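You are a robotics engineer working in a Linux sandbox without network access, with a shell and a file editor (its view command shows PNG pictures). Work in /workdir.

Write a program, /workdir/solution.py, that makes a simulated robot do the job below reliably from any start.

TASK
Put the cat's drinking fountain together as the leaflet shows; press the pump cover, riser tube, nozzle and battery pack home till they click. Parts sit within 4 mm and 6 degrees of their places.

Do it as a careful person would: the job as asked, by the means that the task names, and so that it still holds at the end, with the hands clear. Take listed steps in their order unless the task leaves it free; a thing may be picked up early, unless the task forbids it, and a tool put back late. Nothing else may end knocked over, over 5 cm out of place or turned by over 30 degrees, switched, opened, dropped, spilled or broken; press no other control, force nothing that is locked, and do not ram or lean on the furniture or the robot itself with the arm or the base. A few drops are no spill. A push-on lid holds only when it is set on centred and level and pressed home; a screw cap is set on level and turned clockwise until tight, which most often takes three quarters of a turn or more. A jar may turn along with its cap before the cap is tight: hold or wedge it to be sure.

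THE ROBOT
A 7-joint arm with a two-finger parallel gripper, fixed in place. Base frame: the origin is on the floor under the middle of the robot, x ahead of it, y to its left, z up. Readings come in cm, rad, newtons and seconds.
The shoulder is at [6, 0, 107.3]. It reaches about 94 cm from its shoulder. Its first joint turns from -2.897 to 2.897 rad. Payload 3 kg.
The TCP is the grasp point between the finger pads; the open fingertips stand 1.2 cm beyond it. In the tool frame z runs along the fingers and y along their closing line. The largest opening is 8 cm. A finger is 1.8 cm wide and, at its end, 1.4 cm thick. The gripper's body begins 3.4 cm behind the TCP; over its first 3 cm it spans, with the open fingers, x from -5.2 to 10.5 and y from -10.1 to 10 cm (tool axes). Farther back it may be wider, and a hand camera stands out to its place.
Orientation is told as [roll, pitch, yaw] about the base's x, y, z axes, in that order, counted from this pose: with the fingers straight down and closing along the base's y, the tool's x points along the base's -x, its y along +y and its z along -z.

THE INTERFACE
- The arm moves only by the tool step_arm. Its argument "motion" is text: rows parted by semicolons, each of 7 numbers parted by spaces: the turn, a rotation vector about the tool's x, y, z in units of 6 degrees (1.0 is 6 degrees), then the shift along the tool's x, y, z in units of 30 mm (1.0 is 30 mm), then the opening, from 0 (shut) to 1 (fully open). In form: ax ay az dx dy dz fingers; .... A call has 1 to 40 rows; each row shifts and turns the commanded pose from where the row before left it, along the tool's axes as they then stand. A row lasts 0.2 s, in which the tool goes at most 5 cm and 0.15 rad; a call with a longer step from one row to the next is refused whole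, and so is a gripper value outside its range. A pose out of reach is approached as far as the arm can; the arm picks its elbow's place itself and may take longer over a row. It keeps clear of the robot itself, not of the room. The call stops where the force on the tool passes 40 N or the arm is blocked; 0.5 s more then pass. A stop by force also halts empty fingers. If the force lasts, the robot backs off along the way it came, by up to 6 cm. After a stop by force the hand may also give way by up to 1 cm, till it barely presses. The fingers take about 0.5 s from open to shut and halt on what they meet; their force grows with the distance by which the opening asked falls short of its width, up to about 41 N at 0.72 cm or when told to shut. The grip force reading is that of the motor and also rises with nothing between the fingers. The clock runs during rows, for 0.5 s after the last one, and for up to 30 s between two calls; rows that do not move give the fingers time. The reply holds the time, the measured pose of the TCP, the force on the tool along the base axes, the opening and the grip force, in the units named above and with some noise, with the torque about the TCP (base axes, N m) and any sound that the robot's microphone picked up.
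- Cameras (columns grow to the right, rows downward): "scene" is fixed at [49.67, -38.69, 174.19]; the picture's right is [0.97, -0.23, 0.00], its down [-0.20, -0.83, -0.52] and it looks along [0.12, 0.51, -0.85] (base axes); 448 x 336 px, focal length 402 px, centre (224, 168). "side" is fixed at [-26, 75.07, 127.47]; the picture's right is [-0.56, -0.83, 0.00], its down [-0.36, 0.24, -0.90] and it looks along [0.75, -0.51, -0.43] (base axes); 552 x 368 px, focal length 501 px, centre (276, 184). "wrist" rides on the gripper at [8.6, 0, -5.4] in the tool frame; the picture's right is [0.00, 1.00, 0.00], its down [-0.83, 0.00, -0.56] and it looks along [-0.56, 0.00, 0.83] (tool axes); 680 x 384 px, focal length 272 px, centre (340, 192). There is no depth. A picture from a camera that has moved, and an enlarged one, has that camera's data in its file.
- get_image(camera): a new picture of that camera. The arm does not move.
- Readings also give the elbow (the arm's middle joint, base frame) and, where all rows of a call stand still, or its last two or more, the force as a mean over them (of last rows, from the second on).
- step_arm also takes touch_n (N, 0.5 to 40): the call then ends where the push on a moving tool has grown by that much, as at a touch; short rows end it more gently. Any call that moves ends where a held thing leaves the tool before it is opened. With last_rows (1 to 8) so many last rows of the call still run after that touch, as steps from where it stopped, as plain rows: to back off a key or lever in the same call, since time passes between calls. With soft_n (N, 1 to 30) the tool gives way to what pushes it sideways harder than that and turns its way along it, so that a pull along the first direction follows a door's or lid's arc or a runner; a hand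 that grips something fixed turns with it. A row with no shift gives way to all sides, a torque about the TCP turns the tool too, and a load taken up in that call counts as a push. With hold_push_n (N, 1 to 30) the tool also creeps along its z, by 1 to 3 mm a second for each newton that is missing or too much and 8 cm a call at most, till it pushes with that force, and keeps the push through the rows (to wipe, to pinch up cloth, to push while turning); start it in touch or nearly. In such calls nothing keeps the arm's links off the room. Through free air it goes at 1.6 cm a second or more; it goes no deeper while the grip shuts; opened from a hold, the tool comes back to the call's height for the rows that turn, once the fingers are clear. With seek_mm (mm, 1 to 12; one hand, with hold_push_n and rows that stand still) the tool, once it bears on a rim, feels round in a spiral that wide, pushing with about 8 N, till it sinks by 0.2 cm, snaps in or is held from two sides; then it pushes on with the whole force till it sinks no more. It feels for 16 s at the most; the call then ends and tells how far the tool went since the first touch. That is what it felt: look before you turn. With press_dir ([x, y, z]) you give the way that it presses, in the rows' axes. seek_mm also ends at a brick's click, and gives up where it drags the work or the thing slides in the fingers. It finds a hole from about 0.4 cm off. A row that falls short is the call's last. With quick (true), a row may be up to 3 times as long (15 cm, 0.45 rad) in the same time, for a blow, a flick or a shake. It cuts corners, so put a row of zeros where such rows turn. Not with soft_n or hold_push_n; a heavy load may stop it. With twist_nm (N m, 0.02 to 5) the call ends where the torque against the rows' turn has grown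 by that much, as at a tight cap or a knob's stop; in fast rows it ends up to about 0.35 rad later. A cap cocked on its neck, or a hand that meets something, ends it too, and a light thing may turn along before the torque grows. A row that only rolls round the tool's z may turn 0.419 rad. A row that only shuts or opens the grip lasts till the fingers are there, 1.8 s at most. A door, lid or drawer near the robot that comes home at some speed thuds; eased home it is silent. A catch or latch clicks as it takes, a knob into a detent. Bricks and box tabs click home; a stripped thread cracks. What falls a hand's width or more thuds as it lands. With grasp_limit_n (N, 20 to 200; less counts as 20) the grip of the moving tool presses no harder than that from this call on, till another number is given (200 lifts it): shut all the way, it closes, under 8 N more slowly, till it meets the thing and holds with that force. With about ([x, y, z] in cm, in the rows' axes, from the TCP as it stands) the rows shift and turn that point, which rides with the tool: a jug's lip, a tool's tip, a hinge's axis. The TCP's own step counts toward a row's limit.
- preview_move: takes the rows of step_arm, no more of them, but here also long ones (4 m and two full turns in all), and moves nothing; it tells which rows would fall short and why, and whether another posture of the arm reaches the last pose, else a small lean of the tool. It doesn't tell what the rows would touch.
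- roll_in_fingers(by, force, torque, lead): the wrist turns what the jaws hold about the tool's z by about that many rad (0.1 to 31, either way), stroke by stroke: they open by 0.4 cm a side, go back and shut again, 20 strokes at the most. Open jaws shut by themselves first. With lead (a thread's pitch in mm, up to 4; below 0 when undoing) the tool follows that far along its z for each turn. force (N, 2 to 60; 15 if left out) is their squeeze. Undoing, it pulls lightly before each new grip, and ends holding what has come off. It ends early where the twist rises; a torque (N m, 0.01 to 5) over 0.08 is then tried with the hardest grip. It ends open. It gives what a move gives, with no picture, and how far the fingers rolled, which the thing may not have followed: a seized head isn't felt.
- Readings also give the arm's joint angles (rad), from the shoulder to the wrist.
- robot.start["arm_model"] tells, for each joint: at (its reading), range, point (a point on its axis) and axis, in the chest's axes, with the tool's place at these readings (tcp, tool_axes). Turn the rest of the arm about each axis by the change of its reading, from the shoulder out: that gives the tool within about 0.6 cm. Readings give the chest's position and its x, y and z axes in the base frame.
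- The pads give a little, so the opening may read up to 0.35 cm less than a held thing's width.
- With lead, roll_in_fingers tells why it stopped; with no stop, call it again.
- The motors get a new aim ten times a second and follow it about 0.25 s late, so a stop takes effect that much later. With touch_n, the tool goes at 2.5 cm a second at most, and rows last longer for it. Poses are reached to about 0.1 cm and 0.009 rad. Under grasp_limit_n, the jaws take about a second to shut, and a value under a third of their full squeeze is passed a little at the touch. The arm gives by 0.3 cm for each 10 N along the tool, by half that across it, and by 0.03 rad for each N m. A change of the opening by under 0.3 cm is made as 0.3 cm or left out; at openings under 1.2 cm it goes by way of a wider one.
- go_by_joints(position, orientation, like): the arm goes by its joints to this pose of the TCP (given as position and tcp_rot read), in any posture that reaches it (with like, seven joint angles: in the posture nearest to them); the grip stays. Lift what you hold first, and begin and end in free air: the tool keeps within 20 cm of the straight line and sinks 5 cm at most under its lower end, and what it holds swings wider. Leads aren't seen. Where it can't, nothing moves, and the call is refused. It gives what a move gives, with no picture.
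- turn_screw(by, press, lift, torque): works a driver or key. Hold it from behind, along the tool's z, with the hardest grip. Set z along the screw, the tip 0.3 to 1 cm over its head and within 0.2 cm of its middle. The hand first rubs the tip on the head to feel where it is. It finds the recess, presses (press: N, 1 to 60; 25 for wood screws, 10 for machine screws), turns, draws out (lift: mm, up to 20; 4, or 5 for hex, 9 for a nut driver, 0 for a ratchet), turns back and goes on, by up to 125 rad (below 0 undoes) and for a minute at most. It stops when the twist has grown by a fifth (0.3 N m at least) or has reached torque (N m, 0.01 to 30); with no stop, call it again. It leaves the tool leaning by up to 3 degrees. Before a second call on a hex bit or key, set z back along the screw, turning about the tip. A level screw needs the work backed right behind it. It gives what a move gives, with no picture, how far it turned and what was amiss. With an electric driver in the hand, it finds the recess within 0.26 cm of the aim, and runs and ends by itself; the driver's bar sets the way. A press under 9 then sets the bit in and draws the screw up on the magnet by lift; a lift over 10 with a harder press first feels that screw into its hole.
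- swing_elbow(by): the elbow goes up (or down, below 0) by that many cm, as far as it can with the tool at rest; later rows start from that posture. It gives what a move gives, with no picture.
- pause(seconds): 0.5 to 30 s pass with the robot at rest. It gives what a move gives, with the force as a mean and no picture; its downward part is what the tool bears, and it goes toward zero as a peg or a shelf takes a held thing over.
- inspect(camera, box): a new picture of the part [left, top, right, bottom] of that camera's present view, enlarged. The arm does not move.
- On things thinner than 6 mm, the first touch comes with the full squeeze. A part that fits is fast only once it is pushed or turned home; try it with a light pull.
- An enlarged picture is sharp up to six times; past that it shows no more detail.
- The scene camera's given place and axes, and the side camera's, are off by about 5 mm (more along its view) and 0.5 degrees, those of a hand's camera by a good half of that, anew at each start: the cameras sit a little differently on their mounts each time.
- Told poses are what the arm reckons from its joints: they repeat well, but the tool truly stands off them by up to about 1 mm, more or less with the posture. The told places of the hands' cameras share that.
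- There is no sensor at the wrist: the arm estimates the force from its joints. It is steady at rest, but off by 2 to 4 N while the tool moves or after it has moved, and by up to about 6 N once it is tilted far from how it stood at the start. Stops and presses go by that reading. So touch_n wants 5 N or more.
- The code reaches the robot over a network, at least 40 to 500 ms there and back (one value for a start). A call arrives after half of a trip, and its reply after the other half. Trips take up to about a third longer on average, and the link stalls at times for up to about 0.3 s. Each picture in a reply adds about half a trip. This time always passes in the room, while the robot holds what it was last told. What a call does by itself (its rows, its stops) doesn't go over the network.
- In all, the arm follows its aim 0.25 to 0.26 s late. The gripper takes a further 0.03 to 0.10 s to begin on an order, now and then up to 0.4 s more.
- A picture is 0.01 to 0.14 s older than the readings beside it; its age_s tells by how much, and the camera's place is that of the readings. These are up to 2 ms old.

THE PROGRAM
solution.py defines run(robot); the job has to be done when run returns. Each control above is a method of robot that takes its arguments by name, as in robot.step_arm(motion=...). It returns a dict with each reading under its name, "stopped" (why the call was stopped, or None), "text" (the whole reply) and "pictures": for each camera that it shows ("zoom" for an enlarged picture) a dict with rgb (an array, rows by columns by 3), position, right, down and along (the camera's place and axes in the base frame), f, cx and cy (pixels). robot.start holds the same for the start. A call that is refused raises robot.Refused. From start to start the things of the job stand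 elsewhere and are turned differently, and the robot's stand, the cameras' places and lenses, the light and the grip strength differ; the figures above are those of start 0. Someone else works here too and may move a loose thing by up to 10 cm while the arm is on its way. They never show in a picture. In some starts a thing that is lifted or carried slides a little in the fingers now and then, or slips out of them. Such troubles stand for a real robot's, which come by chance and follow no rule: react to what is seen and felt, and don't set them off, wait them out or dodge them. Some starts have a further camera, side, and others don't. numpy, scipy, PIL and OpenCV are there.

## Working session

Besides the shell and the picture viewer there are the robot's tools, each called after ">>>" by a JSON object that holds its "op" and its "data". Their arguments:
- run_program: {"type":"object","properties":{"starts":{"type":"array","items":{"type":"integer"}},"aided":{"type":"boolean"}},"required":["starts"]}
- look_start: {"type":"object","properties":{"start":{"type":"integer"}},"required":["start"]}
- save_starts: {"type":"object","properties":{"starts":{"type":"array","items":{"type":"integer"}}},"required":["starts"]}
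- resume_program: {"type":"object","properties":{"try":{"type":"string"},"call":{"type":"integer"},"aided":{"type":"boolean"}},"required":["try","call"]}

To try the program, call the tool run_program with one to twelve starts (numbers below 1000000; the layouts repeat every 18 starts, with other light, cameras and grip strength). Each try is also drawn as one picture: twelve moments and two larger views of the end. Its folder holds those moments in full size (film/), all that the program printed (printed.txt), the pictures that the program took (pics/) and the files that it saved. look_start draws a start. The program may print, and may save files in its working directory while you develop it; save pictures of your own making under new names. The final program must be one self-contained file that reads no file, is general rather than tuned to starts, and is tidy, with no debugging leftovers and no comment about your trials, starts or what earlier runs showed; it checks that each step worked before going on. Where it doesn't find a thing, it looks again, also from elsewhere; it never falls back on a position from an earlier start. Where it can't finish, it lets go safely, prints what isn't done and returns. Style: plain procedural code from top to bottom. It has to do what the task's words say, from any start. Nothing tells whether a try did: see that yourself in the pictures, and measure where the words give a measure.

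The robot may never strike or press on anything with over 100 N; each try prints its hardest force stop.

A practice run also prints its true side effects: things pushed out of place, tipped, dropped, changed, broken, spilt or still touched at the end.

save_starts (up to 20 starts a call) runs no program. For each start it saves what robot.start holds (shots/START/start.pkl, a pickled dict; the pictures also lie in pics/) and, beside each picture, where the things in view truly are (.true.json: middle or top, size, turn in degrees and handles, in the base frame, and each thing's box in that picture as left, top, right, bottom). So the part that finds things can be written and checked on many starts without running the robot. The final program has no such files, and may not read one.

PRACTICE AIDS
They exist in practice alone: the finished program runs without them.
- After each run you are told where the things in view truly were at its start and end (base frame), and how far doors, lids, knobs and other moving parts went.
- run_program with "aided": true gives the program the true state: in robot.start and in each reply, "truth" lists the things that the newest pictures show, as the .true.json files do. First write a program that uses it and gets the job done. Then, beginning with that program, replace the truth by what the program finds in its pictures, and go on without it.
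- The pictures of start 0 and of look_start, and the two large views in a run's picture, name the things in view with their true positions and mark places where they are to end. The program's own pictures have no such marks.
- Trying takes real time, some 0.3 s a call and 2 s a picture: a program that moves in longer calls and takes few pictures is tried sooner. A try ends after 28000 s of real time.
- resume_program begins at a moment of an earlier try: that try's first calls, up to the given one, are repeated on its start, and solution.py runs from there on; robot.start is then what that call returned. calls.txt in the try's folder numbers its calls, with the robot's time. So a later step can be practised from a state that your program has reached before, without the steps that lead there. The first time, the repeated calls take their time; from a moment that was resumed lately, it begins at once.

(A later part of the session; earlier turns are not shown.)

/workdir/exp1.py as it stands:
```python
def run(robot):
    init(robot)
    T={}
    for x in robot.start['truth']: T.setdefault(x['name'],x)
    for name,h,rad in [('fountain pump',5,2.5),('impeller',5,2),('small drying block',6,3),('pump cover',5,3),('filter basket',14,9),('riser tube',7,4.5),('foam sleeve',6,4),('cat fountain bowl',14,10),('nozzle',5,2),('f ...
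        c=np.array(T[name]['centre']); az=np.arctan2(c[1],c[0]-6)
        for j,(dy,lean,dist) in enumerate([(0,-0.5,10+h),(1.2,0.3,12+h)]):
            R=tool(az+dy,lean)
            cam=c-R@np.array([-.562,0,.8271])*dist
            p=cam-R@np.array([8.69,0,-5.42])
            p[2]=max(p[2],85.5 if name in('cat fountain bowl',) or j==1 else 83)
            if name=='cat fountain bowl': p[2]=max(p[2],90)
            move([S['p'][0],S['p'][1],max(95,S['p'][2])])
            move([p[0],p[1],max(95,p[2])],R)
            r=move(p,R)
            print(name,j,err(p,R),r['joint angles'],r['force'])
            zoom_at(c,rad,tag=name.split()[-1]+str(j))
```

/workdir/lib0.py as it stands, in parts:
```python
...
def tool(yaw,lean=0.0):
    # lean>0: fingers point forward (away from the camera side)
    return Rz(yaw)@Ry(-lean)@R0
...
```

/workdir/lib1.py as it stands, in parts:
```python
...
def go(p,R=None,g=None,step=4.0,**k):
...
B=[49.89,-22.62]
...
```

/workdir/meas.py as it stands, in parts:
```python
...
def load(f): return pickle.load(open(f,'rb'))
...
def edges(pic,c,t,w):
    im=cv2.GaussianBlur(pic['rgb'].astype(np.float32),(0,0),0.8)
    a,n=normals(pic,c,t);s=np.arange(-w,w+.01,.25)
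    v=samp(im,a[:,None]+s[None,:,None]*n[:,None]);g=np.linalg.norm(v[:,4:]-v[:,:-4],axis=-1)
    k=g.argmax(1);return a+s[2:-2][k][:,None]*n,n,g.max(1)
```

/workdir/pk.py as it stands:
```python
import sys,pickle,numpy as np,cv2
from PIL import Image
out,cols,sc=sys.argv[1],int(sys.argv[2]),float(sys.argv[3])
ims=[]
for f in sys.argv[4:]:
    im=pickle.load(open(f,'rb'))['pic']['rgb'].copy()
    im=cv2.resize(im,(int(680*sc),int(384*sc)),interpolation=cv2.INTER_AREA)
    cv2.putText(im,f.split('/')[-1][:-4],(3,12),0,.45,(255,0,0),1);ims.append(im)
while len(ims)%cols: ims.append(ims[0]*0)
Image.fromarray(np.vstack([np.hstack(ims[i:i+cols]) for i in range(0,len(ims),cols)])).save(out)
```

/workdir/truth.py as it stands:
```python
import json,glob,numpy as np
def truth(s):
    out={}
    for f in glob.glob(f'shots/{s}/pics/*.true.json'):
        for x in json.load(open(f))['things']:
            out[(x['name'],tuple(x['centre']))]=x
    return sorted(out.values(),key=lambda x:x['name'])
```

View /workdir/tmp/a.png

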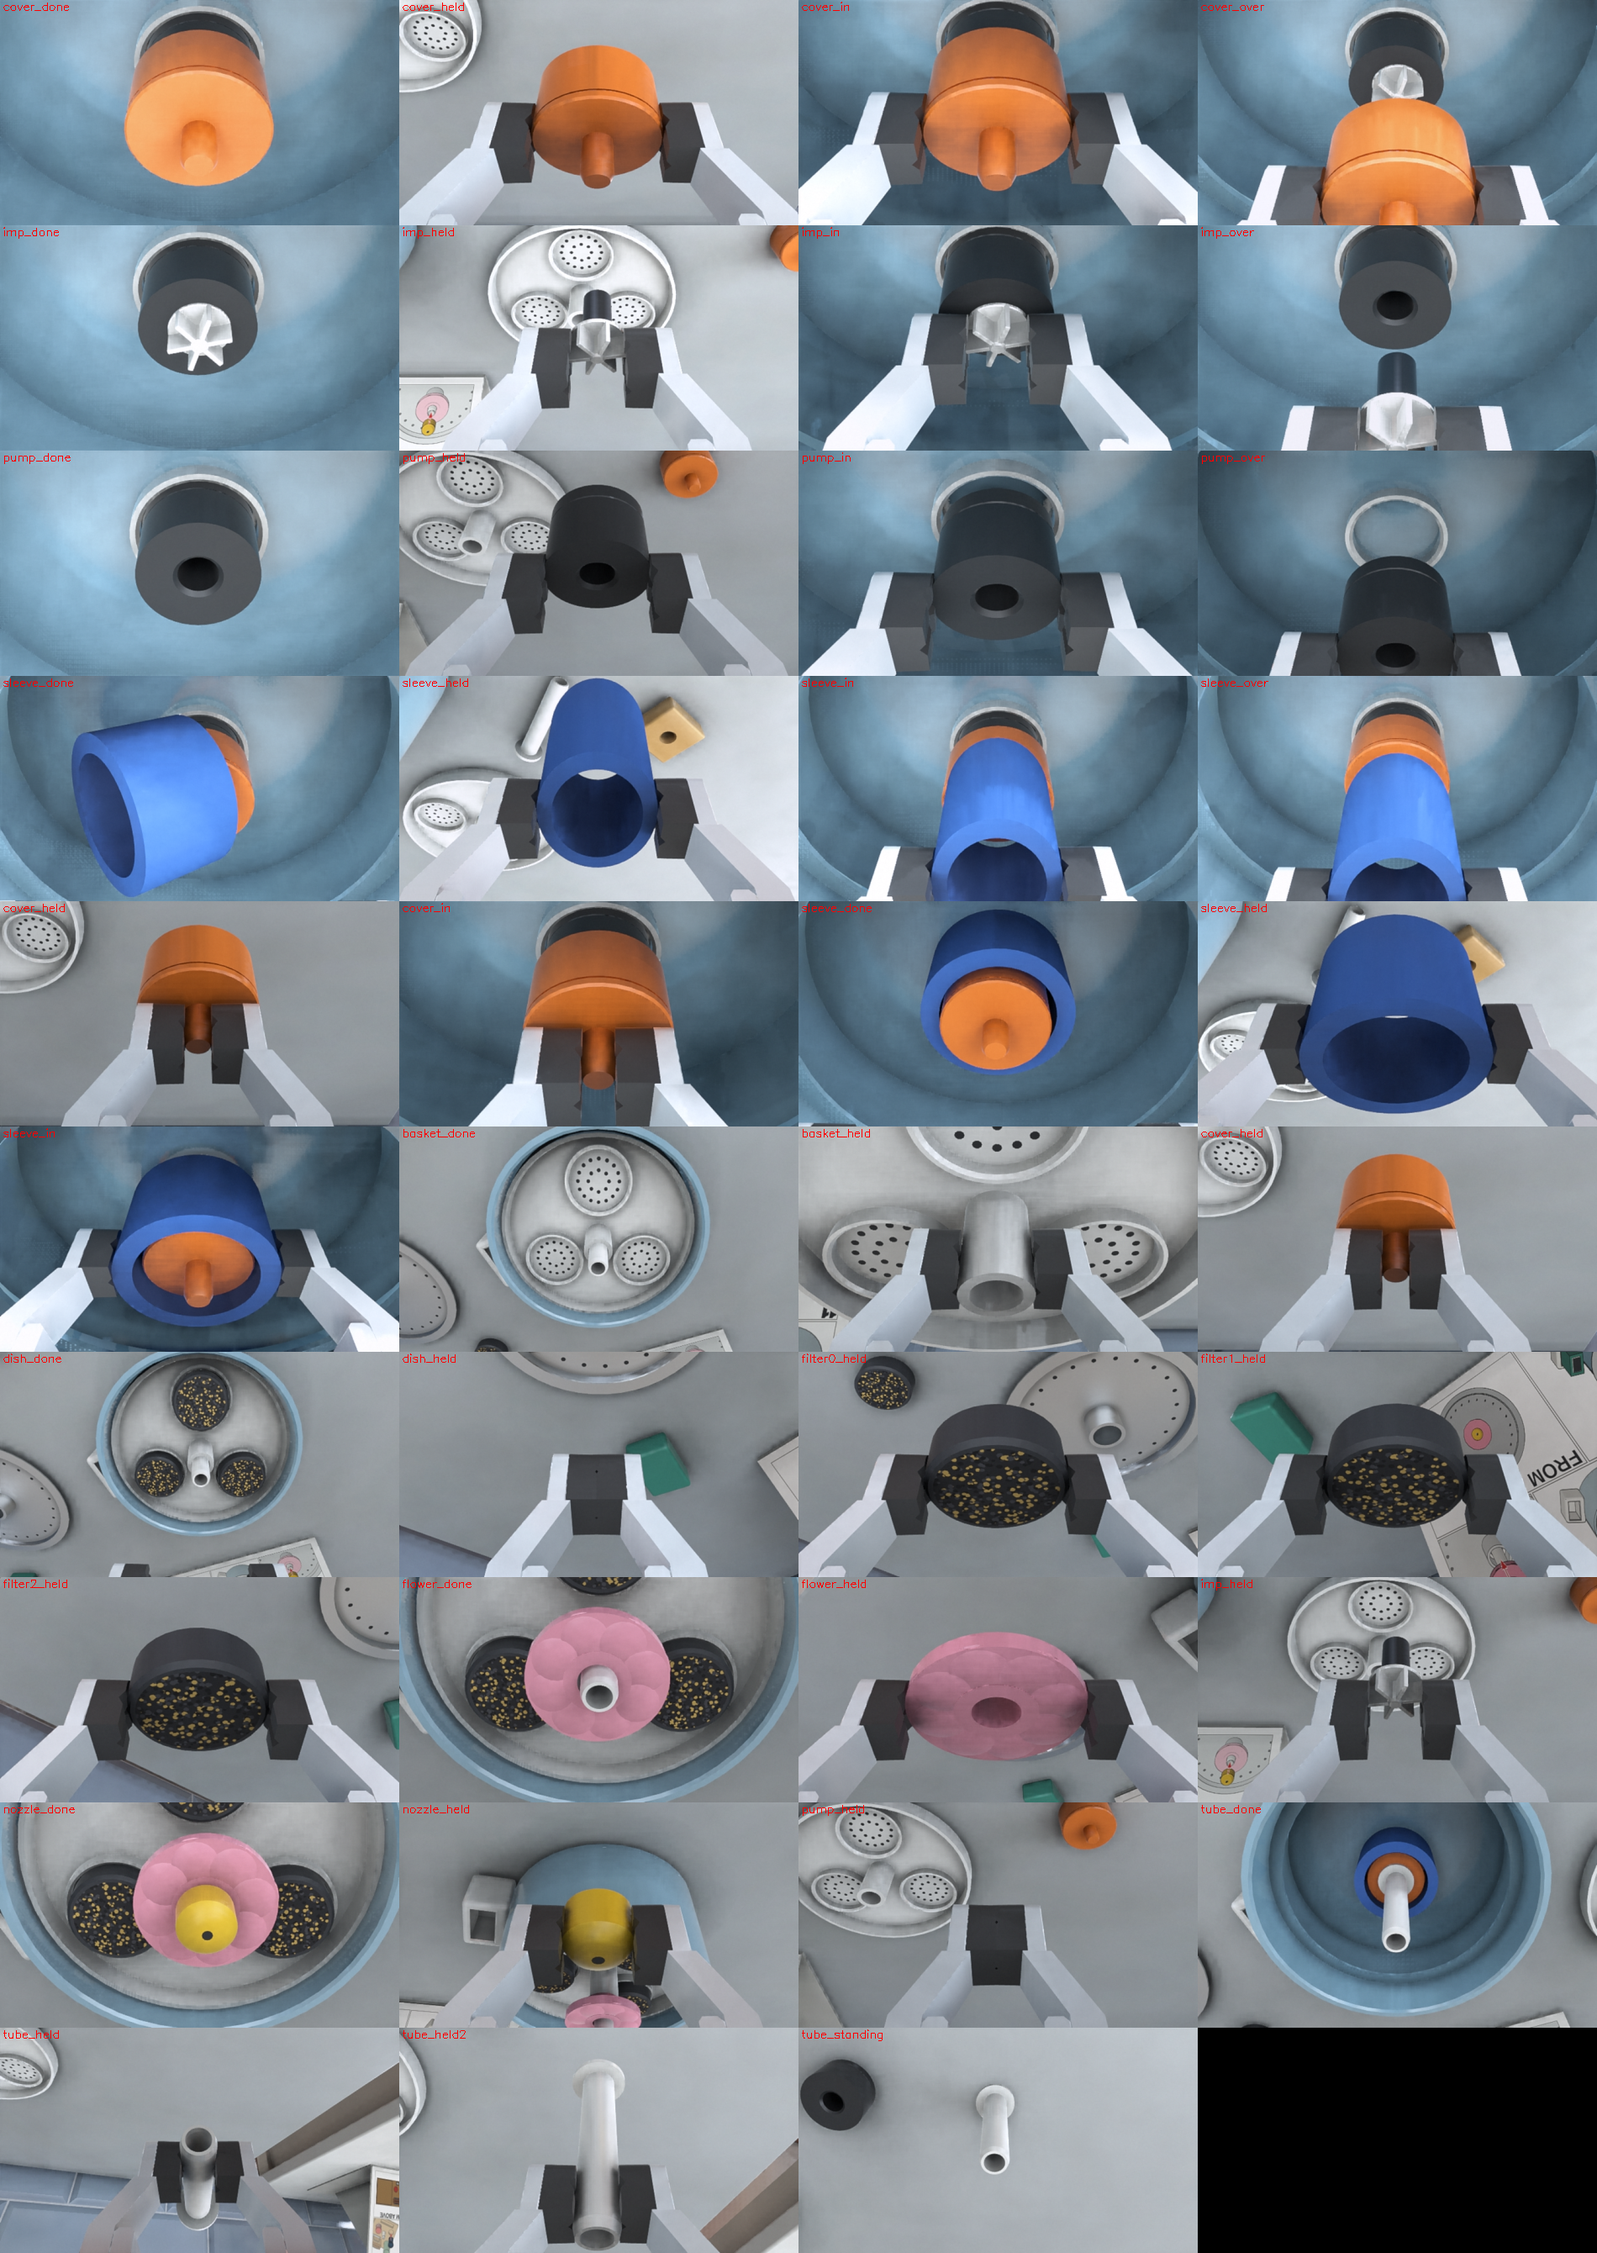

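```bash
cd /workdir; python3 pk.py tmp/a.png 3 0.85 runs/005_start0/{holder0,holder1,holder2,bat0,bat1,bat2}.pkl runs/004_start2/{tube0,tube1,dish1}.pkl runs/011_start2/{tube_held2,tube_held,tube_standing}.pkl; python3 - <<'E'
from truth import truth
import numpy as np
for s in range(18):
    T={x['name']:x for x in truth(s)}
    b=T['cat fountain bowl'];y=np.radians(b['yaw']);B=np.array(b['centre'][:2])-1.8*np.array([np.cos(y),np.sin(y)])
    l=[x for n,x in T.items() if 'leaf' in n or 'instr' in n][0]
    az=np.degrees(np.arctan2(B[1],B[0]-6));ly=np.radians(l['yaw'])
    d=np.array(l['centre'][:2])-B
    print(s,'az %.0f r %.0f'%(az,np.hypot(B[0]-6,B[1])),'holder yaw-az %.0f'%((b['yaw']+180-az+180)%360-180),'leaf yaw',l['yaw'],l['size'],np.round([d@[np.cos(ly),np.sin(ly)],d@[-np.sin(ly),np.cos(ly)]],1),l['centre'][2])
E
```

```text
Traceback (most recent call last):
  File "<stdin>", line 6, in <module>
IndexError: list index out of range
```

View /workdir/tmp/a.png

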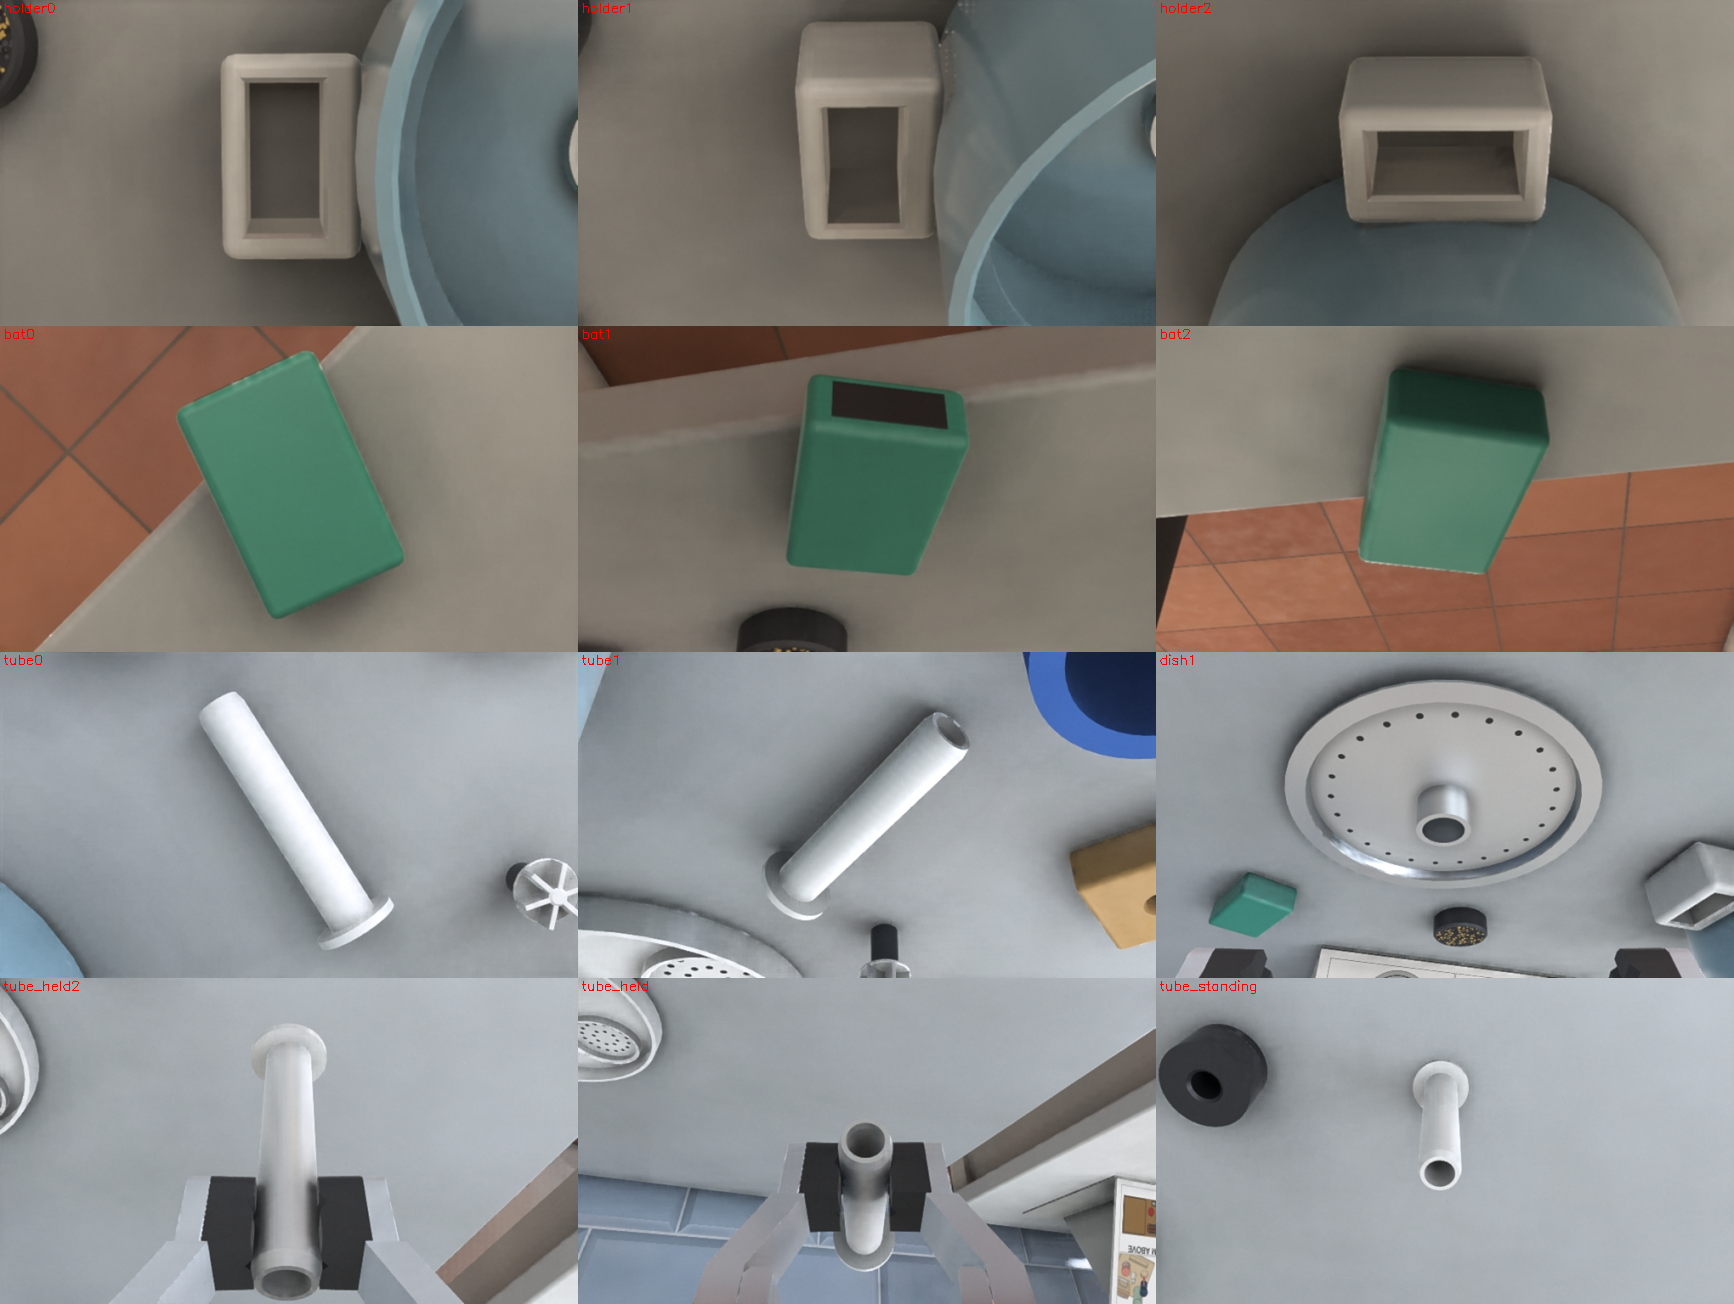

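```bash
cd /workdir; python3 - <<'E'
from truth import truth
import numpy as np
print(set(x['name'] for x in truth(0)))
for s in range(18):
    T={x['name']:x for x in truth(s)}
    b=T['cat fountain bowl'];y=np.radians(b['yaw']);B=np.array(b['centre'][:2])-1.8*np.array([np.cos(y),np.sin(y)])
    l=[x for n,x in T.items() if max(x['size'])>35][0]
    az=np.degrees(np.arctan2(B[1],B[0]-6));ly=np.radians(l['yaw'])
    d=np.array(l['centre'][:2])-B
    print(s,'az %.0f r %.0f'%(az,np.hypot(B[0]-6,B[1])),'holder yaw-az %.0f'%((b['yaw']+180-az+180)%360-180),l['name'],l['yaw'],l['size'],np.round([d@[np.cos(ly),np.sin(ly)],d@[-np.sin(ly),np.cos(ly)]],1),l['centre'][2],l['tilt'])
E
python3 - <<'E'
import pickle
d=pickle.load(open('/workdir/shots/0/start.pkl','rb'));print(d.keys());print(d['arm_model'])
E
```

```text
{'filter basket', 'pump cover', 'battery pack', 'nozzle', 'steel drinking dish', 'cat fountain bowl', 'foam sleeve', 'impeller', 'carbon filter', 'riser tube', 'fountain pump', 'flower spout'}
dict_keys(['stopped', 'text', 'time', 'position', 'tcp_rot', 'force', 'ft_torque', 'width', 'finger_force', 'joint angles', 'elbow', 'chest position', 'chest axes', 'pictures', 'arm_model'])
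{'at': [-0.37926, -0.55571, -0.01728, 2.60106, -0.01012, 1.09624, -0.38991], 'range': [[-2.86234, 2.86234], [-1.72788, 1.72788], [-2.86234, 2.86234], [0.10472, 3.03687], [-2.86234, 2.86234], [-0.57596, 3.12414], [-3.64774, 2.07694]], 'point': [[6.0, 0.0, 0.0], [6.0, 0.0, 0.0], [-9.49, 6.17, 26.85], [-3.03, 3.44, 31.2], [32.03, -11.03, 20.98], [32.03, -11.03, 20.98], [40.17, -14.36, 10.28]], 'axis': [[0.0, 0.0, 1.0], [0.3702, 0.929, 0.0], [-0.4901, 0.1953, 0.8495], [0.3838, 0.9234, 0.0091], [0.8229, -0.3375, -0.457], [0.3795, 0.9252, 0.0001], [0.0, 0.0001, -1.0]], 'slides': [False, False, False, False, False, False, False], 'tcp': [40.17, -14.36, 0.28], 'tool_axes': [[-1.0, -0.0006, 0.0], [-0.0006, 1.0, 0.0001], [0.0, 0.0001, -1.0]]}Traceback (most recent call last):
  File "<stdin>", line 7, in <module>
IndexError: list index out of range
```

```bash
cd /workdir; python3 - <<'E'
import json,glob,pickle,numpy as np
from truth import truth
j=json.load(open('shots/0/pics/000_scene.true.json'));print({k:(v if k!='things' else len(v)) for k,v in j.items()})
for s in range(18):
    T={x['name']:x for x in truth(s)}
    b=T['cat fountain bowl'];y=np.radians(b['yaw']);B=np.array(b['centre'][:2])-1.8*np.array([np.cos(y),np.sin(y)])
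    az=np.degrees(np.arctan2(B[1],B[0]-6))
    print(s,'az %.0f r %.0f'%(az,np.hypot(B[0]-6,B[1])),'holder yaw-az %.0f'%((b['yaw']+180-az+180)%360-180))
E
```

```text
{'time_s': 0.0, 'things': 14}
0 az 26 r 59 holder yaw-az 109
1 az 73 r 66 holder yaw-az 15
2 az -27 r 49 holder yaw-az 117
3 az 66 r 59 holder yaw-az 116
4 az 87 r 59 holder yaw-az 100
5 az 76 r 58 holder yaw-az 105
6 az 67 r 55 holder yaw-az -62
7 az 36 r 63 holder yaw-az -39
8 az 18 r 72 holder yaw-az -19
9 az -25 r 59 holder yaw-az 112
10 az -31 r 50 holder yaw-az 114
11 az 78 r 60 holder yaw-az 9
12 az 78 r 66 holder yaw-az -152
13 az 25 r 40 holder yaw-az -164
14 az 79 r 59 holder yaw-az -173
15 az 56 r 63 holder yaw-az 86
16 az 75 r 50 holder yaw-az 107
17 az 70 r 48 holder yaw-az 175
```

```bash
mkdir -p /workdir/src; cd /workdir; cat > src/a_head.py <<'E'
"""Put the cat's drinking fountain together.

Lengths are in cm, angles in rad, and a pose is a 4x4 matrix in the base frame. Each part is found
with the wrist camera, picked up, measured in the fingers, set over its measured seat, lowered or
pressed home, and looked at again before the next one is fetched.
"""
from types import SimpleNamespace

import cv2
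import numpy as np
from numpy.linalg import inv, norm
from scipy.spatial import cKDTree
from scipy.spatial.transform import Rotation

job = SimpleNamespace()     # what is known about the robot and the table in this run
UP = np.array([0.0, 0.0, 1.0])


# ---------------------------------------------------------------- geometry

def pose(at=(0, 0, 0), turn=(0, 0, 0)):
    """The pose (or stack of poses) with this place and rotation vector."""
    at = np.asarray(at, float)
    T = np.tile(np.eye(4), at.shape[:-1] + (1, 1))
    T[..., :3, :3] = Rotation.from_rotvec(np.array(turn, float)).as_matrix()
    T[..., :3, 3] = at
    return T


def apply(T, points):
    return points @ np.swapaxes(T[..., :3, :3], -1, -2) + T[..., None, :3, 3]


def shifted(T, by):
    return pose(by) @ T


def turn_of(T):
    return Rotation.from_matrix(T[:3, :3]).as_rotvec()


def heading(v):
    return np.arctan2(v[1], v[0])


def level(angle):
    return np.stack([np.cos(angle), np.sin(angle), 0 * np.asarray(angle)], -1)


def tilt_of(T):
    return np.arccos(np.clip(T[2, 2], -1, 1))


def lathe(*outline, at=(0, 0, 0)):
    """A round solid from its (radius, height) outline, which runs outward, up and back in."""
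    outline = np.array(outline, float)
    sides = np.roll(outline, -1, 0) - outline
    lengths = norm(sides, axis=1)
    sides /= lengths[:, None]
    gap = 0.06 + 0.03 * outline[:, 0].max()
    points, tangents, walls = [], [], []
    for corner, before, side, length in zip(outline, np.roll(sides, 1, 0), sides, lengths):
        if corner[0] > 0 and before[0] * side[1] - before[1] * side[0] > 0.6:
            angles = np.linspace(0, 2 * np.pi, int(2 * np.pi * corner[0] / gap), endpoint=False)
            points.append(corner[0] * level(angles) + corner[1] * UP + at)
            tangents.append(level(angles + np.pi / 2))
        if side[1] > 0.3:
            walls += [[*(corner + s * side), *side] for s in np.arange(gap / 2, length, gap)]
    section = np.zeros(np.int32(outline.max(0)[::-1] * 50) + 6, np.uint8)
    cv2.fillPoly(section, [np.int32(np.round(outline * 50)) + [0, 2]], 1)
    radius = outline[:, 0].max()
    return SimpleNamespace(points=np.vstack(points), tangents=np.vstack(tangents), at=np.array(at),
                           walls=np.array(walls), section=cv2.erode(section, np.ones((5, 5))),
                           low=np.add(at, [-radius, -radius, outline[:, 1].min()]),
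                           high=np.add(at, [radius, radius, outline[:, 1].max()]))


def box(low, high, solid=True):
    """A box between two corners; one that is not solid only lends its edges."""
    low, high = np.minimum(low, high), np.maximum(low, high)
    points, tangents = [], []
    for axis, along in enumerate(np.eye(3)):
        steps = np.arange(0.25, high[axis] - low[axis] - 0.2, 0.2)[:, None] * along
        corners = {tuple(np.where(np.roll([0, j, k], axis), high, low)) for j in (0, 1) for k in (0, 1)}
        for corner in sorted(corners):
            points.append(corner + steps)
            tangents.append(0 * steps + along)
    inset = 0.05 if solid else np.inf
    return SimpleNamespace(points=np.vstack(points), tangents=np.vstack(tangents), walls=(),
                           section=None, solid=solid, low=low + 0.05, high=high - 0.05)
E
cat > src/b_parts.py <<'E'


# ---------------------------------------------------------------- the parts, each standing on its origin

POCKETS = 4.48 * level(np.arange(3) * 2 * np.pi / 3)
SHAPES = {
    'bowl': [lathe((0, 0), (8.5, 0), (8.5, 8.4), (8.0, 8.4), (8.0, 5.4), (7.2, 5.4), (7.2, 1), (0, 1))],
    'ring': [lathe((1.8, 0), (2.1, 0), (2.1, 0.55), (1.8, 0.55))],
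    'holder': [box((-1.8, -2.8, 0), (1.8, 2.8, 3.8)), box((-1.2, -2.2, 3.8), (1.2, 2.2, 3.8), False)],
    'pump': [lathe((0, 0), (1.7, 0), (1.7, 2.6), (0.68, 2.6), (0.56, 2.45), (0.56, 0.8), (0, 0.8))],
    'impeller': [lathe((0, 0), (0.48, 0), (0.48, 1.7), (0.9, 1.7), (0.9, 1.8), (0.22, 1.8), (0.22, 2.6), (0, 2.6))],
    'cover': [lathe((0, 0), (2.0, 0), (2.0, 2.1), (0.48, 2.1), (0.48, 3.0), (0.36, 3.3), (0, 3.3))],
    'sleeve': [lathe((2.13, 0), (2.8, 0), (2.8, 3.4), (2.13, 3.4))],
    'riser': [lathe((0.52, 0), (1.2, 0), (1.2, 0.3), (0.7, 0.3), (0.7, 7.2), (0.62, 7.5), (0.52, 7.5))],
    'basket': [lathe((0.72, 0), (7.85, 0), (7.85, 1.5), (7.55, 1.5), (7.55, 0.3), (1.1, 0.3), (1.1, 3.4), (0.72, 3.4))]
    + [lathe((2.35, 0.3), (2.6, 0.3), (2.6, 0.8), (2.35, 0.8), at=pocket) for pocket in POCKETS],
    'filter': [lathe((0, 0), (2.2, 0), (2.2, 1.45), (2.05, 1.6), (0, 1.6))],
    'dish': [lathe((1.1, 0), (7.8, 0), (7.8, 0.8), (8.7, 0.8), (8.7, 0.9), (7.6, 0.9), (7.6, 0.2), (1.5, 0.2), (1.5, 2.2), (1.1, 2.2))],
    'flower': [lathe((0.76, 0), (1.3, 0), (1.3, 1.0), (2.75, 1.0), (2.75, 1.5), (0.76, 1.5))],
    'nozzle': [lathe((0, 0), (1.1, 0), (1.1, 1.22), (0.95, 1.48), (0.6, 1.7), (0, 1.7))],
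    'battery': [box((-1, -2, 0), (1, 2, 6.2))],
}
E
cat > src/d_vision.py <<'E'


# ---------------------------------------------------------------- measuring in pictures

def project(pic, points):
    local = (points - pic.pose[:3, 3]) @ pic.pose[:3, :3]
    return pic.centre + pic.f * local[..., :2] / np.maximum(local[..., 2:], 0.1)


def in_frame(pic, pixels, border=2):
    return ((pixels > border) & (pixels < np.array(pic.rgb.shape[1::-1]) - 1 - border)).all(-1)


def lookup(image, pixels):
    columns = np.clip(pixels[..., 0] + 0.5, 0, image.shape[1] - 1).astype(int)
    rows = np.clip(pixels[..., 1] + 0.5, 0, image.shape[0] - 1).astype(int)
    return rows, columns


def find_edges(pic):
    """Add the picture's edge points and, for 12 edge directions, the distance to the nearest one."""
    image = cv2.GaussianBlur(np.log(pic.rgb.astype(np.float32) + 25), (0, 0), 1.1)
    gx, gy = cv2.Sobel(image, -1, 1, 0) / 8, cv2.Sobel(image, -1, 0, 1) / 8
    strongest = (gx ** 2 + gy ** 2).argmax(2)[..., None]
    gx, gy = (np.take_along_axis(g, strongest, 2)[..., 0] for g in (gx, gy))
    size = np.hypot(gx, gy)
    floor = 2e4 * max(0.004, 2.5 * np.median(size))
    rows, columns = np.nonzero(cv2.Canny(np.int16(gx * 2e4), np.int16(gy * 2e4), floor, 1.7 * floor, L2gradient=True))
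    normals = np.stack([gx[rows, columns], gy[rows, columns]], -1) / size[rows, columns, None]
    points = np.stack([columns, rows], -1).astype(float)
    before, peak, after = (map_coordinates(size, (points + s * normals).T[::-1], order=1) for s in (-1, 0, 1))
    points += normals * np.clip((after - before) / np.maximum(4 * peak - 2 * before - 2 * after, 1e-9), -0.7, 0.7)[:, None]
    angles = np.arctan2(normals[:, 0], -normals[:, 1])
    pic.edges = cKDTree(np.c_[points, 5 * np.cos(2 * angles), 5 * np.sin(2 * angles)])
    pic.distance = np.zeros((12,) + size.shape, np.float32)
    for k in range(12):
        clear = np.ones(size.shape, np.uint8)
        alike = np.cos(2 * (angles - k * np.pi / 12)) > 0.8
        clear[rows[alike], columns[alike]] = 0
        pic.distance[k] = np.minimum(cv2.distanceTransform(clear, cv2.DIST_L2, 5), 200)


def fingers(width, tool):
    """The two fingers as things that hide what lies behind them."""
    steps = ((-0.03, 1.5, -0.7, 1.3), (0.25, 2.1, -1.6, -0.7), (0.6, 2.8, -3.6, -1.6))
    return [box((-1.08, side * (width / 2 + near), low), (1.08, side * (width / 2 + far), high))
            for side in (-1, 1) for near, far, low, high in steps], tool


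def hidden(points, eye, things):
    """Which of these points the things, given as (shape, pose), hide from the eye."""
    covered = np.zeros(len(points), bool)
    for shape, T in things:
        start = apply(inv(T), points)
        ray = apply(inv(T), eye[None]) - start + 1e-9
        for piece in shape:
            ends = (piece.low - start) / ray, (piece.high - start) / ray
            enter, leave = np.maximum(np.minimum(*ends).max(1), 0), np.minimum(np.maximum(*ends).min(1), 1)
            met = np.flatnonzero(enter < leave)
            if piece.section is None:
                covered[met] |= piece.solid
                continue
            steps = np.linspace(enter[met], leave[met], 60, axis=1)[..., None]
            along = start[met, None] + steps * ray[met, None] - piece.at
            cells = np.stack([np.hypot(along[..., 0], along[..., 1]) * 50, along[..., 2] * 50 + 2], -1)
            covered[met] |= piece.section[lookup(piece.section, cells)].any(1)
    return covered


def outline(pic, shape, T, others=()):
    """The edge and silhouette points of a shape that show in the picture, with their tangents."""
    points, tangents = [piece.points for piece in shape], [piece.tangents for piece in shape]
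    for piece in shape:
        if len(piece.walls):
            eye = (inv(T) @ pic.pose)[:3, 3] - piece.at
            r, z, outward, upward = piece.walls.T
            cosine = (r + outward * (eye[2] - z) / upward) / max(np.hypot(*eye[:2]), 1e-6)
            for side in (-1, 1):
                out = level(heading(eye) + side * np.arccos(np.clip(cosine, -1, 1)))
                points.append((r[:, None] * out + z[:, None] * UP + piece.at)[abs(cosine) < 0.95])
                tangents.append((outward[:, None] * out + upward[:, None] * UP)[abs(cosine) < 0.95])
    points, tangents = np.vstack(points), np.vstack(tangents)
    placed = apply(T, points)
    seen = in_frame(pic, project(pic, placed)) & ~hidden(placed, pic.pose[:3, 3], [(shape, T), pic.fingers, *others])
    return points[seen], tangents[seen]


def draw(pic, points, tangents, poses):
    """Where these edge points fall in the picture for each pose, and the direction of the edge there."""
    pixels = project(pic, apply(poses, points))
    step = project(pic, apply(poses, points + 0.01 * tangents)) - pixels
    return pixels, np.arctan2(step[..., 1], step[..., 0])


def match(pic, points, tangents, poses, blur):
    """For each pose, the share of the edge points that lie within about blur pixels of a like edge."""
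    pixels, angles = draw(pic, points, tangents, poses)
    distance = pic.distance[(np.round(angles * 12 / np.pi).astype(int) % 12, *lookup(pic.rgb, pixels))]
    return (in_frame(pic, pixels) / (1 + (distance / blur) ** 2)).mean(-1)


def fit(pic, shape, T, reach, others=(), frame=None, spread=None):
    """Move a shape from the pose T till its outline lies on the picture's edges.

    reach bounds the shift and turn along the frame's axes; spread is how far they are likely to go.
    Returns the pose and the share of the outline that was found, or 0 if too little of it shows.
    """
    frame = pose(T[:3, 3]) if frame is None else frame
    reach = np.array(reach, float)
    spread = np.maximum(reach if spread is None else spread, 1e-5)
    rest = inv(frame) @ T

    def poses(q):
        return frame @ pose(q[..., :3], q[..., 3:]) @ rest

    points, tangents = outline(pic, shape, T, others)
    if len(points) < 12:
        return T, 0.0
    random = np.random.default_rng(0)
    few = random.permutation(len(points))[:160]
    trials = random.uniform(-1, 1, (1500, 6)) * reach
    trials[0] = 0
    pixels = project(pic, apply(poses(trials[:50]), points[few]))
    sweep = norm(pixels - pixels[0], axis=-1).mean()
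    for size in (0.25, 0.1, 0.04):
        scores = match(pic, points[few], tangents[few], poses(trials), max(1.2, 0.4 * size * sweep))
        best = trials[np.argsort(-scores)[:30]]
        trials = np.vstack([best, np.repeat(best, 30, 0) + random.normal(size=(900, 6)) * reach * size * 0.7])
    q = best[0]
    points, tangents = outline(pic, shape, poses(q), others)
    if len(points) < 12:
        return T, 0.0
    for scale in (2.5, 2.0, 1.5, 1.2, 1.0, 1.0, 1.0):
        pixels, angles = draw(pic, points, tangents, poses(q + np.vstack([np.zeros(6), 1e-4 * np.eye(6)])))
        normals = np.stack([-np.sin(angles[0]), np.cos(angles[0])], -1)
        gap, index = pic.edges.query(np.c_[pixels[0], 5 * np.cos(2 * angles[0]), 5 * np.sin(2 * angles[0])])
        errors = ((pic.edges.data[index, :2] - pixels[0]) * normals).sum(1)
        found = (gap < 2 + 1.5 * scale) / (1 + (errors / scale) ** 2)
        weights = found ** 2 * 30 / len(points)
        slopes = ((pixels[1:] - pixels[0]) * normals).sum(2) / 1e-4
        q = q + np.linalg.solve(slopes * weights @ slopes.T + np.diag(spread ** -2.0),
                                slopes @ (weights * errors) - q / spread ** 2)
    return poses(q), found.mean()
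E
sed -i 's/^from scipy.spatial import cKDTree/from scipy.ndimage import map_coordinates\nfrom scipy.spatial import cKDTree/; /inset = 0.05 if solid/d' src/a_head.py
cat > dev.py <<'E'
import glob,pickle,sys,time
for f in sorted(glob.glob('/workdir/src/[a-z]_*.py')): exec(compile(open(f).read(),f,'exec'))
from PIL import Image
NAMES={'cat fountain bowl':'bowl','fountain pump':'pump','impeller':'impeller','pump cover':'cover','foam sleeve':'sleeve','riser tube':'riser','filter basket':'basket','carbon filter':'filter','steel drinking dish':'dish','flower spout':'flower','nozzle':'nozzle','battery pack':'battery','small drying block':'block'}
def old(f,c=np.zeros(6),w=None):
    d=pickle.load(open(f,'rb'));p=d['pic'];tool=np.eye(4);tool[:3,:3]=d['R'];tool[:3,3]=d['p']
    A=np.array([p['right'],p['down'],p['along']]).T;A=Rotation.from_matrix(A).as_matrix()
    T=np.eye(4);T[:3,:3]=Rotation.from_rotvec(d['R']@c[3:6]).as_matrix()@A;T[:3,3]=p['position']+d['R']@c[:3]
    w=d.get('w',8) if w is None else w
    pic=SimpleNamespace(rgb=p['rgb'],pose=T,f=p['f'],centre=np.array([p['cx'],p['cy']])-.5,tool=tool,width=w,fingers=fingers(w,tool),truth=d.get('truth'))
    find_edges(pic);return pic
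def overlay(pic,things,edges=False,sc=1,text=None):
    im=cv2.resize(pic.rgb,None,fx=sc,fy=sc,interpolation=cv2.INTER_CUBIC).copy()
    if edges:
        for u,v in pic.edges.data[:,:2]: im[int(np.clip((v+.5)*sc,0,im.shape[0]-1)),int(np.clip((u+.5)*sc,0,im.shape[1]-1))]=(0,255,255)
    for k,(sh,T) in enumerate(things):
        pts,_=outline(pic,sh,T,[t for j,t in enumerate(things) if j!=k])
        for u,v in project(pic,apply(T,pts)): cv2.circle(im,(int(((u+.5)*sc-.5)*16),int(((v+.5)*sc-.5)*16)),14,(255,0,0),-1,cv2.LINE_AA,4)
    if text: cv2.putText(im,text,(3,14),0,.5,(255,255,0),1)
    return im
def sheet(ims,out,cols=3,sc=1.):
    h,w=ims[0].shape[:2];ims=[cv2.resize(i,(int(w*sc),int(h*sc)),interpolation=cv2.INTER_AREA) for i in ims]
    while len(ims)%cols: ims.append(ims[0]*0)
    Image.fromarray(np.vstack([np.hstack(ims[i:i+cols]) for i in range(0,len(ims),cols)])).save(out)
def bowl_truth(t):
    b=[x for x in t if x['name']=='cat fountain bowl'][0];y=np.radians(b['yaw']);return np.array([*b['centre'][:2],74])-1.8*level(y),y
np.set_printoptions(precision=3,suppress=True,linewidth=170)
E
cat > t3.py <<'E'
exec(open('dev.py').read())
from truth import truth
ims=[]
for s in (0,1,2,3,4,5,7,8):
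    B,y=bowl_truth(truth(s));A=[];b=[]
    for k in range(5):
        pic=old(f'runs/012_start{s}/cal{k}.pkl')
        t=time.time();sh=SHAPES['bowl']+[lathe((1.8,1),(2.1,1),(2.1,1.55),(1.8,1.55))]
        T,q=fit(pic,sh,pose(B),[1.2,1.2,1.2,0.02,0.02,0],frame=pose(B+[0,0,7]))
        print(s,k,T[:3,3]-B,turn_of(T),'%.2f %.2fs'%(q,time.time()-t))
        if s in(0,4) and k<3: ims.append(overlay(pic,[(sh,T)],True))
sheet(ims,'tmp/a.png',2)
E
python3 t3.py
```

```text
0 0 [-0.1   -0.17  -0.144] [-0.002 -0.005 -0.   ] 0.79 0.10s
0 1 [ 0.037 -0.085 -0.062] [ 0.003 -0.    -0.   ] 0.70 0.09s
0 2 [-0.095 -0.134 -0.065] [-0.004 -0.004 -0.   ] 0.69 0.11s
0 3 [-0.16  -0.029 -0.019] [-0.007  0.003  0.   ] 0.70 0.09s
0 4 [-0.11  -0.118 -0.183] [-0.    -0.006 -0.   ] 0.70 0.10s
1 0 [-0.383 -0.003  0.208] [ 0.001  0.001 -0.   ] 0.78 0.10s
1 1 [-0.052 -0.377  0.285] [-0.003  0.001  0.   ] 0.71 0.08s
1 2 [-0.37  -0.126  0.305] [-0.002  0.001 -0.   ] 0.69 0.09s
1 3 [-0.137  0.205  0.32 ] [ 0.001 -0.001 -0.   ] 0.71 0.09s
1 4 [-0.385  0.01   0.154] [ 0.005 -0.001  0.   ] 0.70 0.09s
2 0 [ 0.02  -0.191 -0.828] [-0.005 -0.002 -0.   ] 0.80 0.09s
2 1 [ 0.275  0.362 -0.605] [ 0.003 -0.004 -0.   ] 0.71 0.10s
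2 2 [ 0.265 -0.272 -0.534] [-0.004 -0.001  0.   ] 0.71 0.13s
2 3 [-0.363 -0.301 -0.6  ] [-0.001  0.005 -0.   ] 0.72 0.12s
2 4 [ 0.111 -0.167 -0.833] [-0.004 -0.002  0.   ] 0.72 0.13s
3 0 [ 0.167  0.218 -0.075] [ 0.006 -0.003  0.   ] 0.77 0.13s
3 1 [-0.11   0.038  0.137] [-0.001  0.001  0.   ] 0.70 0.11s
3 2 [-0.011  0.179  0.014] [ 0.006 -0.001  0.   ] 0.66 0.10s
3 3 [0.155 0.074 0.128] [ 0.002 -0.008  0.   ] 0.72 0.08s
3 4 [0.096 0.175 0.085] [-0.     0.001 -0.   ] 0.66 0.09s
4 0 [-0.08   0.016  0.152] [ 0.005  0.002 -0.   ] 0.78 0.09s
4 1 [ 0.231 -0.045  0.141] [-0.002  0.002  0.   ] 0.69 0.13s
4 2 [-0.1   -0.064  0.245] [0.003 0.001 0.   ] 0.68 0.13s
4 3 [-0.141  0.238  0.189] [ 0.003 -0.002  0.   ] 0.68 0.13s
4 4 [-0.076 -0.01   0.251] [-0.002  0.002  0.   ] 0.68 0.09s
5 0 [ 0.252  0.438 -0.089] [ 0.003 -0.003 -0.   ] 0.76 0.11s
5 1 [-0.399  0.439  0.177] [0.002 0.001 0.   ] 0.68 0.11s
5 2 [0.248 0.439 0.188] [ 0.003 -0.002 -0.   ] 0.71 0.10s
5 3 [ 0.242 -0.166  0.198] [-0.001 -0.002 -0.   ] 0.72 0.10s
5 4 [0.231 0.472 0.054] [-0.001 -0.002  0.   ] 0.67 0.10s
7 0 [ 0.311  0.045 -0.585] [ 0.002 -0.003 -0.   ] 0.81 0.09s
7 1 [-0.067  0.351 -0.352] [-0.     0.004  0.   ] 0.75 0.11s
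7 2 [ 0.467  0.16  -0.485] [ 0.003 -0.     0.   ] 0.67 0.10s
7 3 [ 0.253 -0.363 -0.354] [-0.002 -0.004  0.   ] 0.71 0.10s
7 4 [ 0.336  0.069 -0.406] [-0.     0.005 -0.   ] 0.70 0.10s
8 0 [ 0.038  0.201 -0.124] [ 0.004 -0.004 -0.   ] 0.72 0.11s
8 1 [-0.06  -0.054 -0.073] [ 0.004  0.007 -0.   ] 0.70 0.11s
8 2 [ 0.03   0.126 -0.079] [ 0.003 -0.005  0.   ] 0.70 0.10s
8 3 [ 0.252  0.1   -0.072] [-0.007 -0.005  0.   ] 0.67 0.11s
8 4 [ 0.084  0.141 -0.096] [-0.    -0.005  0.   ] 0.68 0.09s
```

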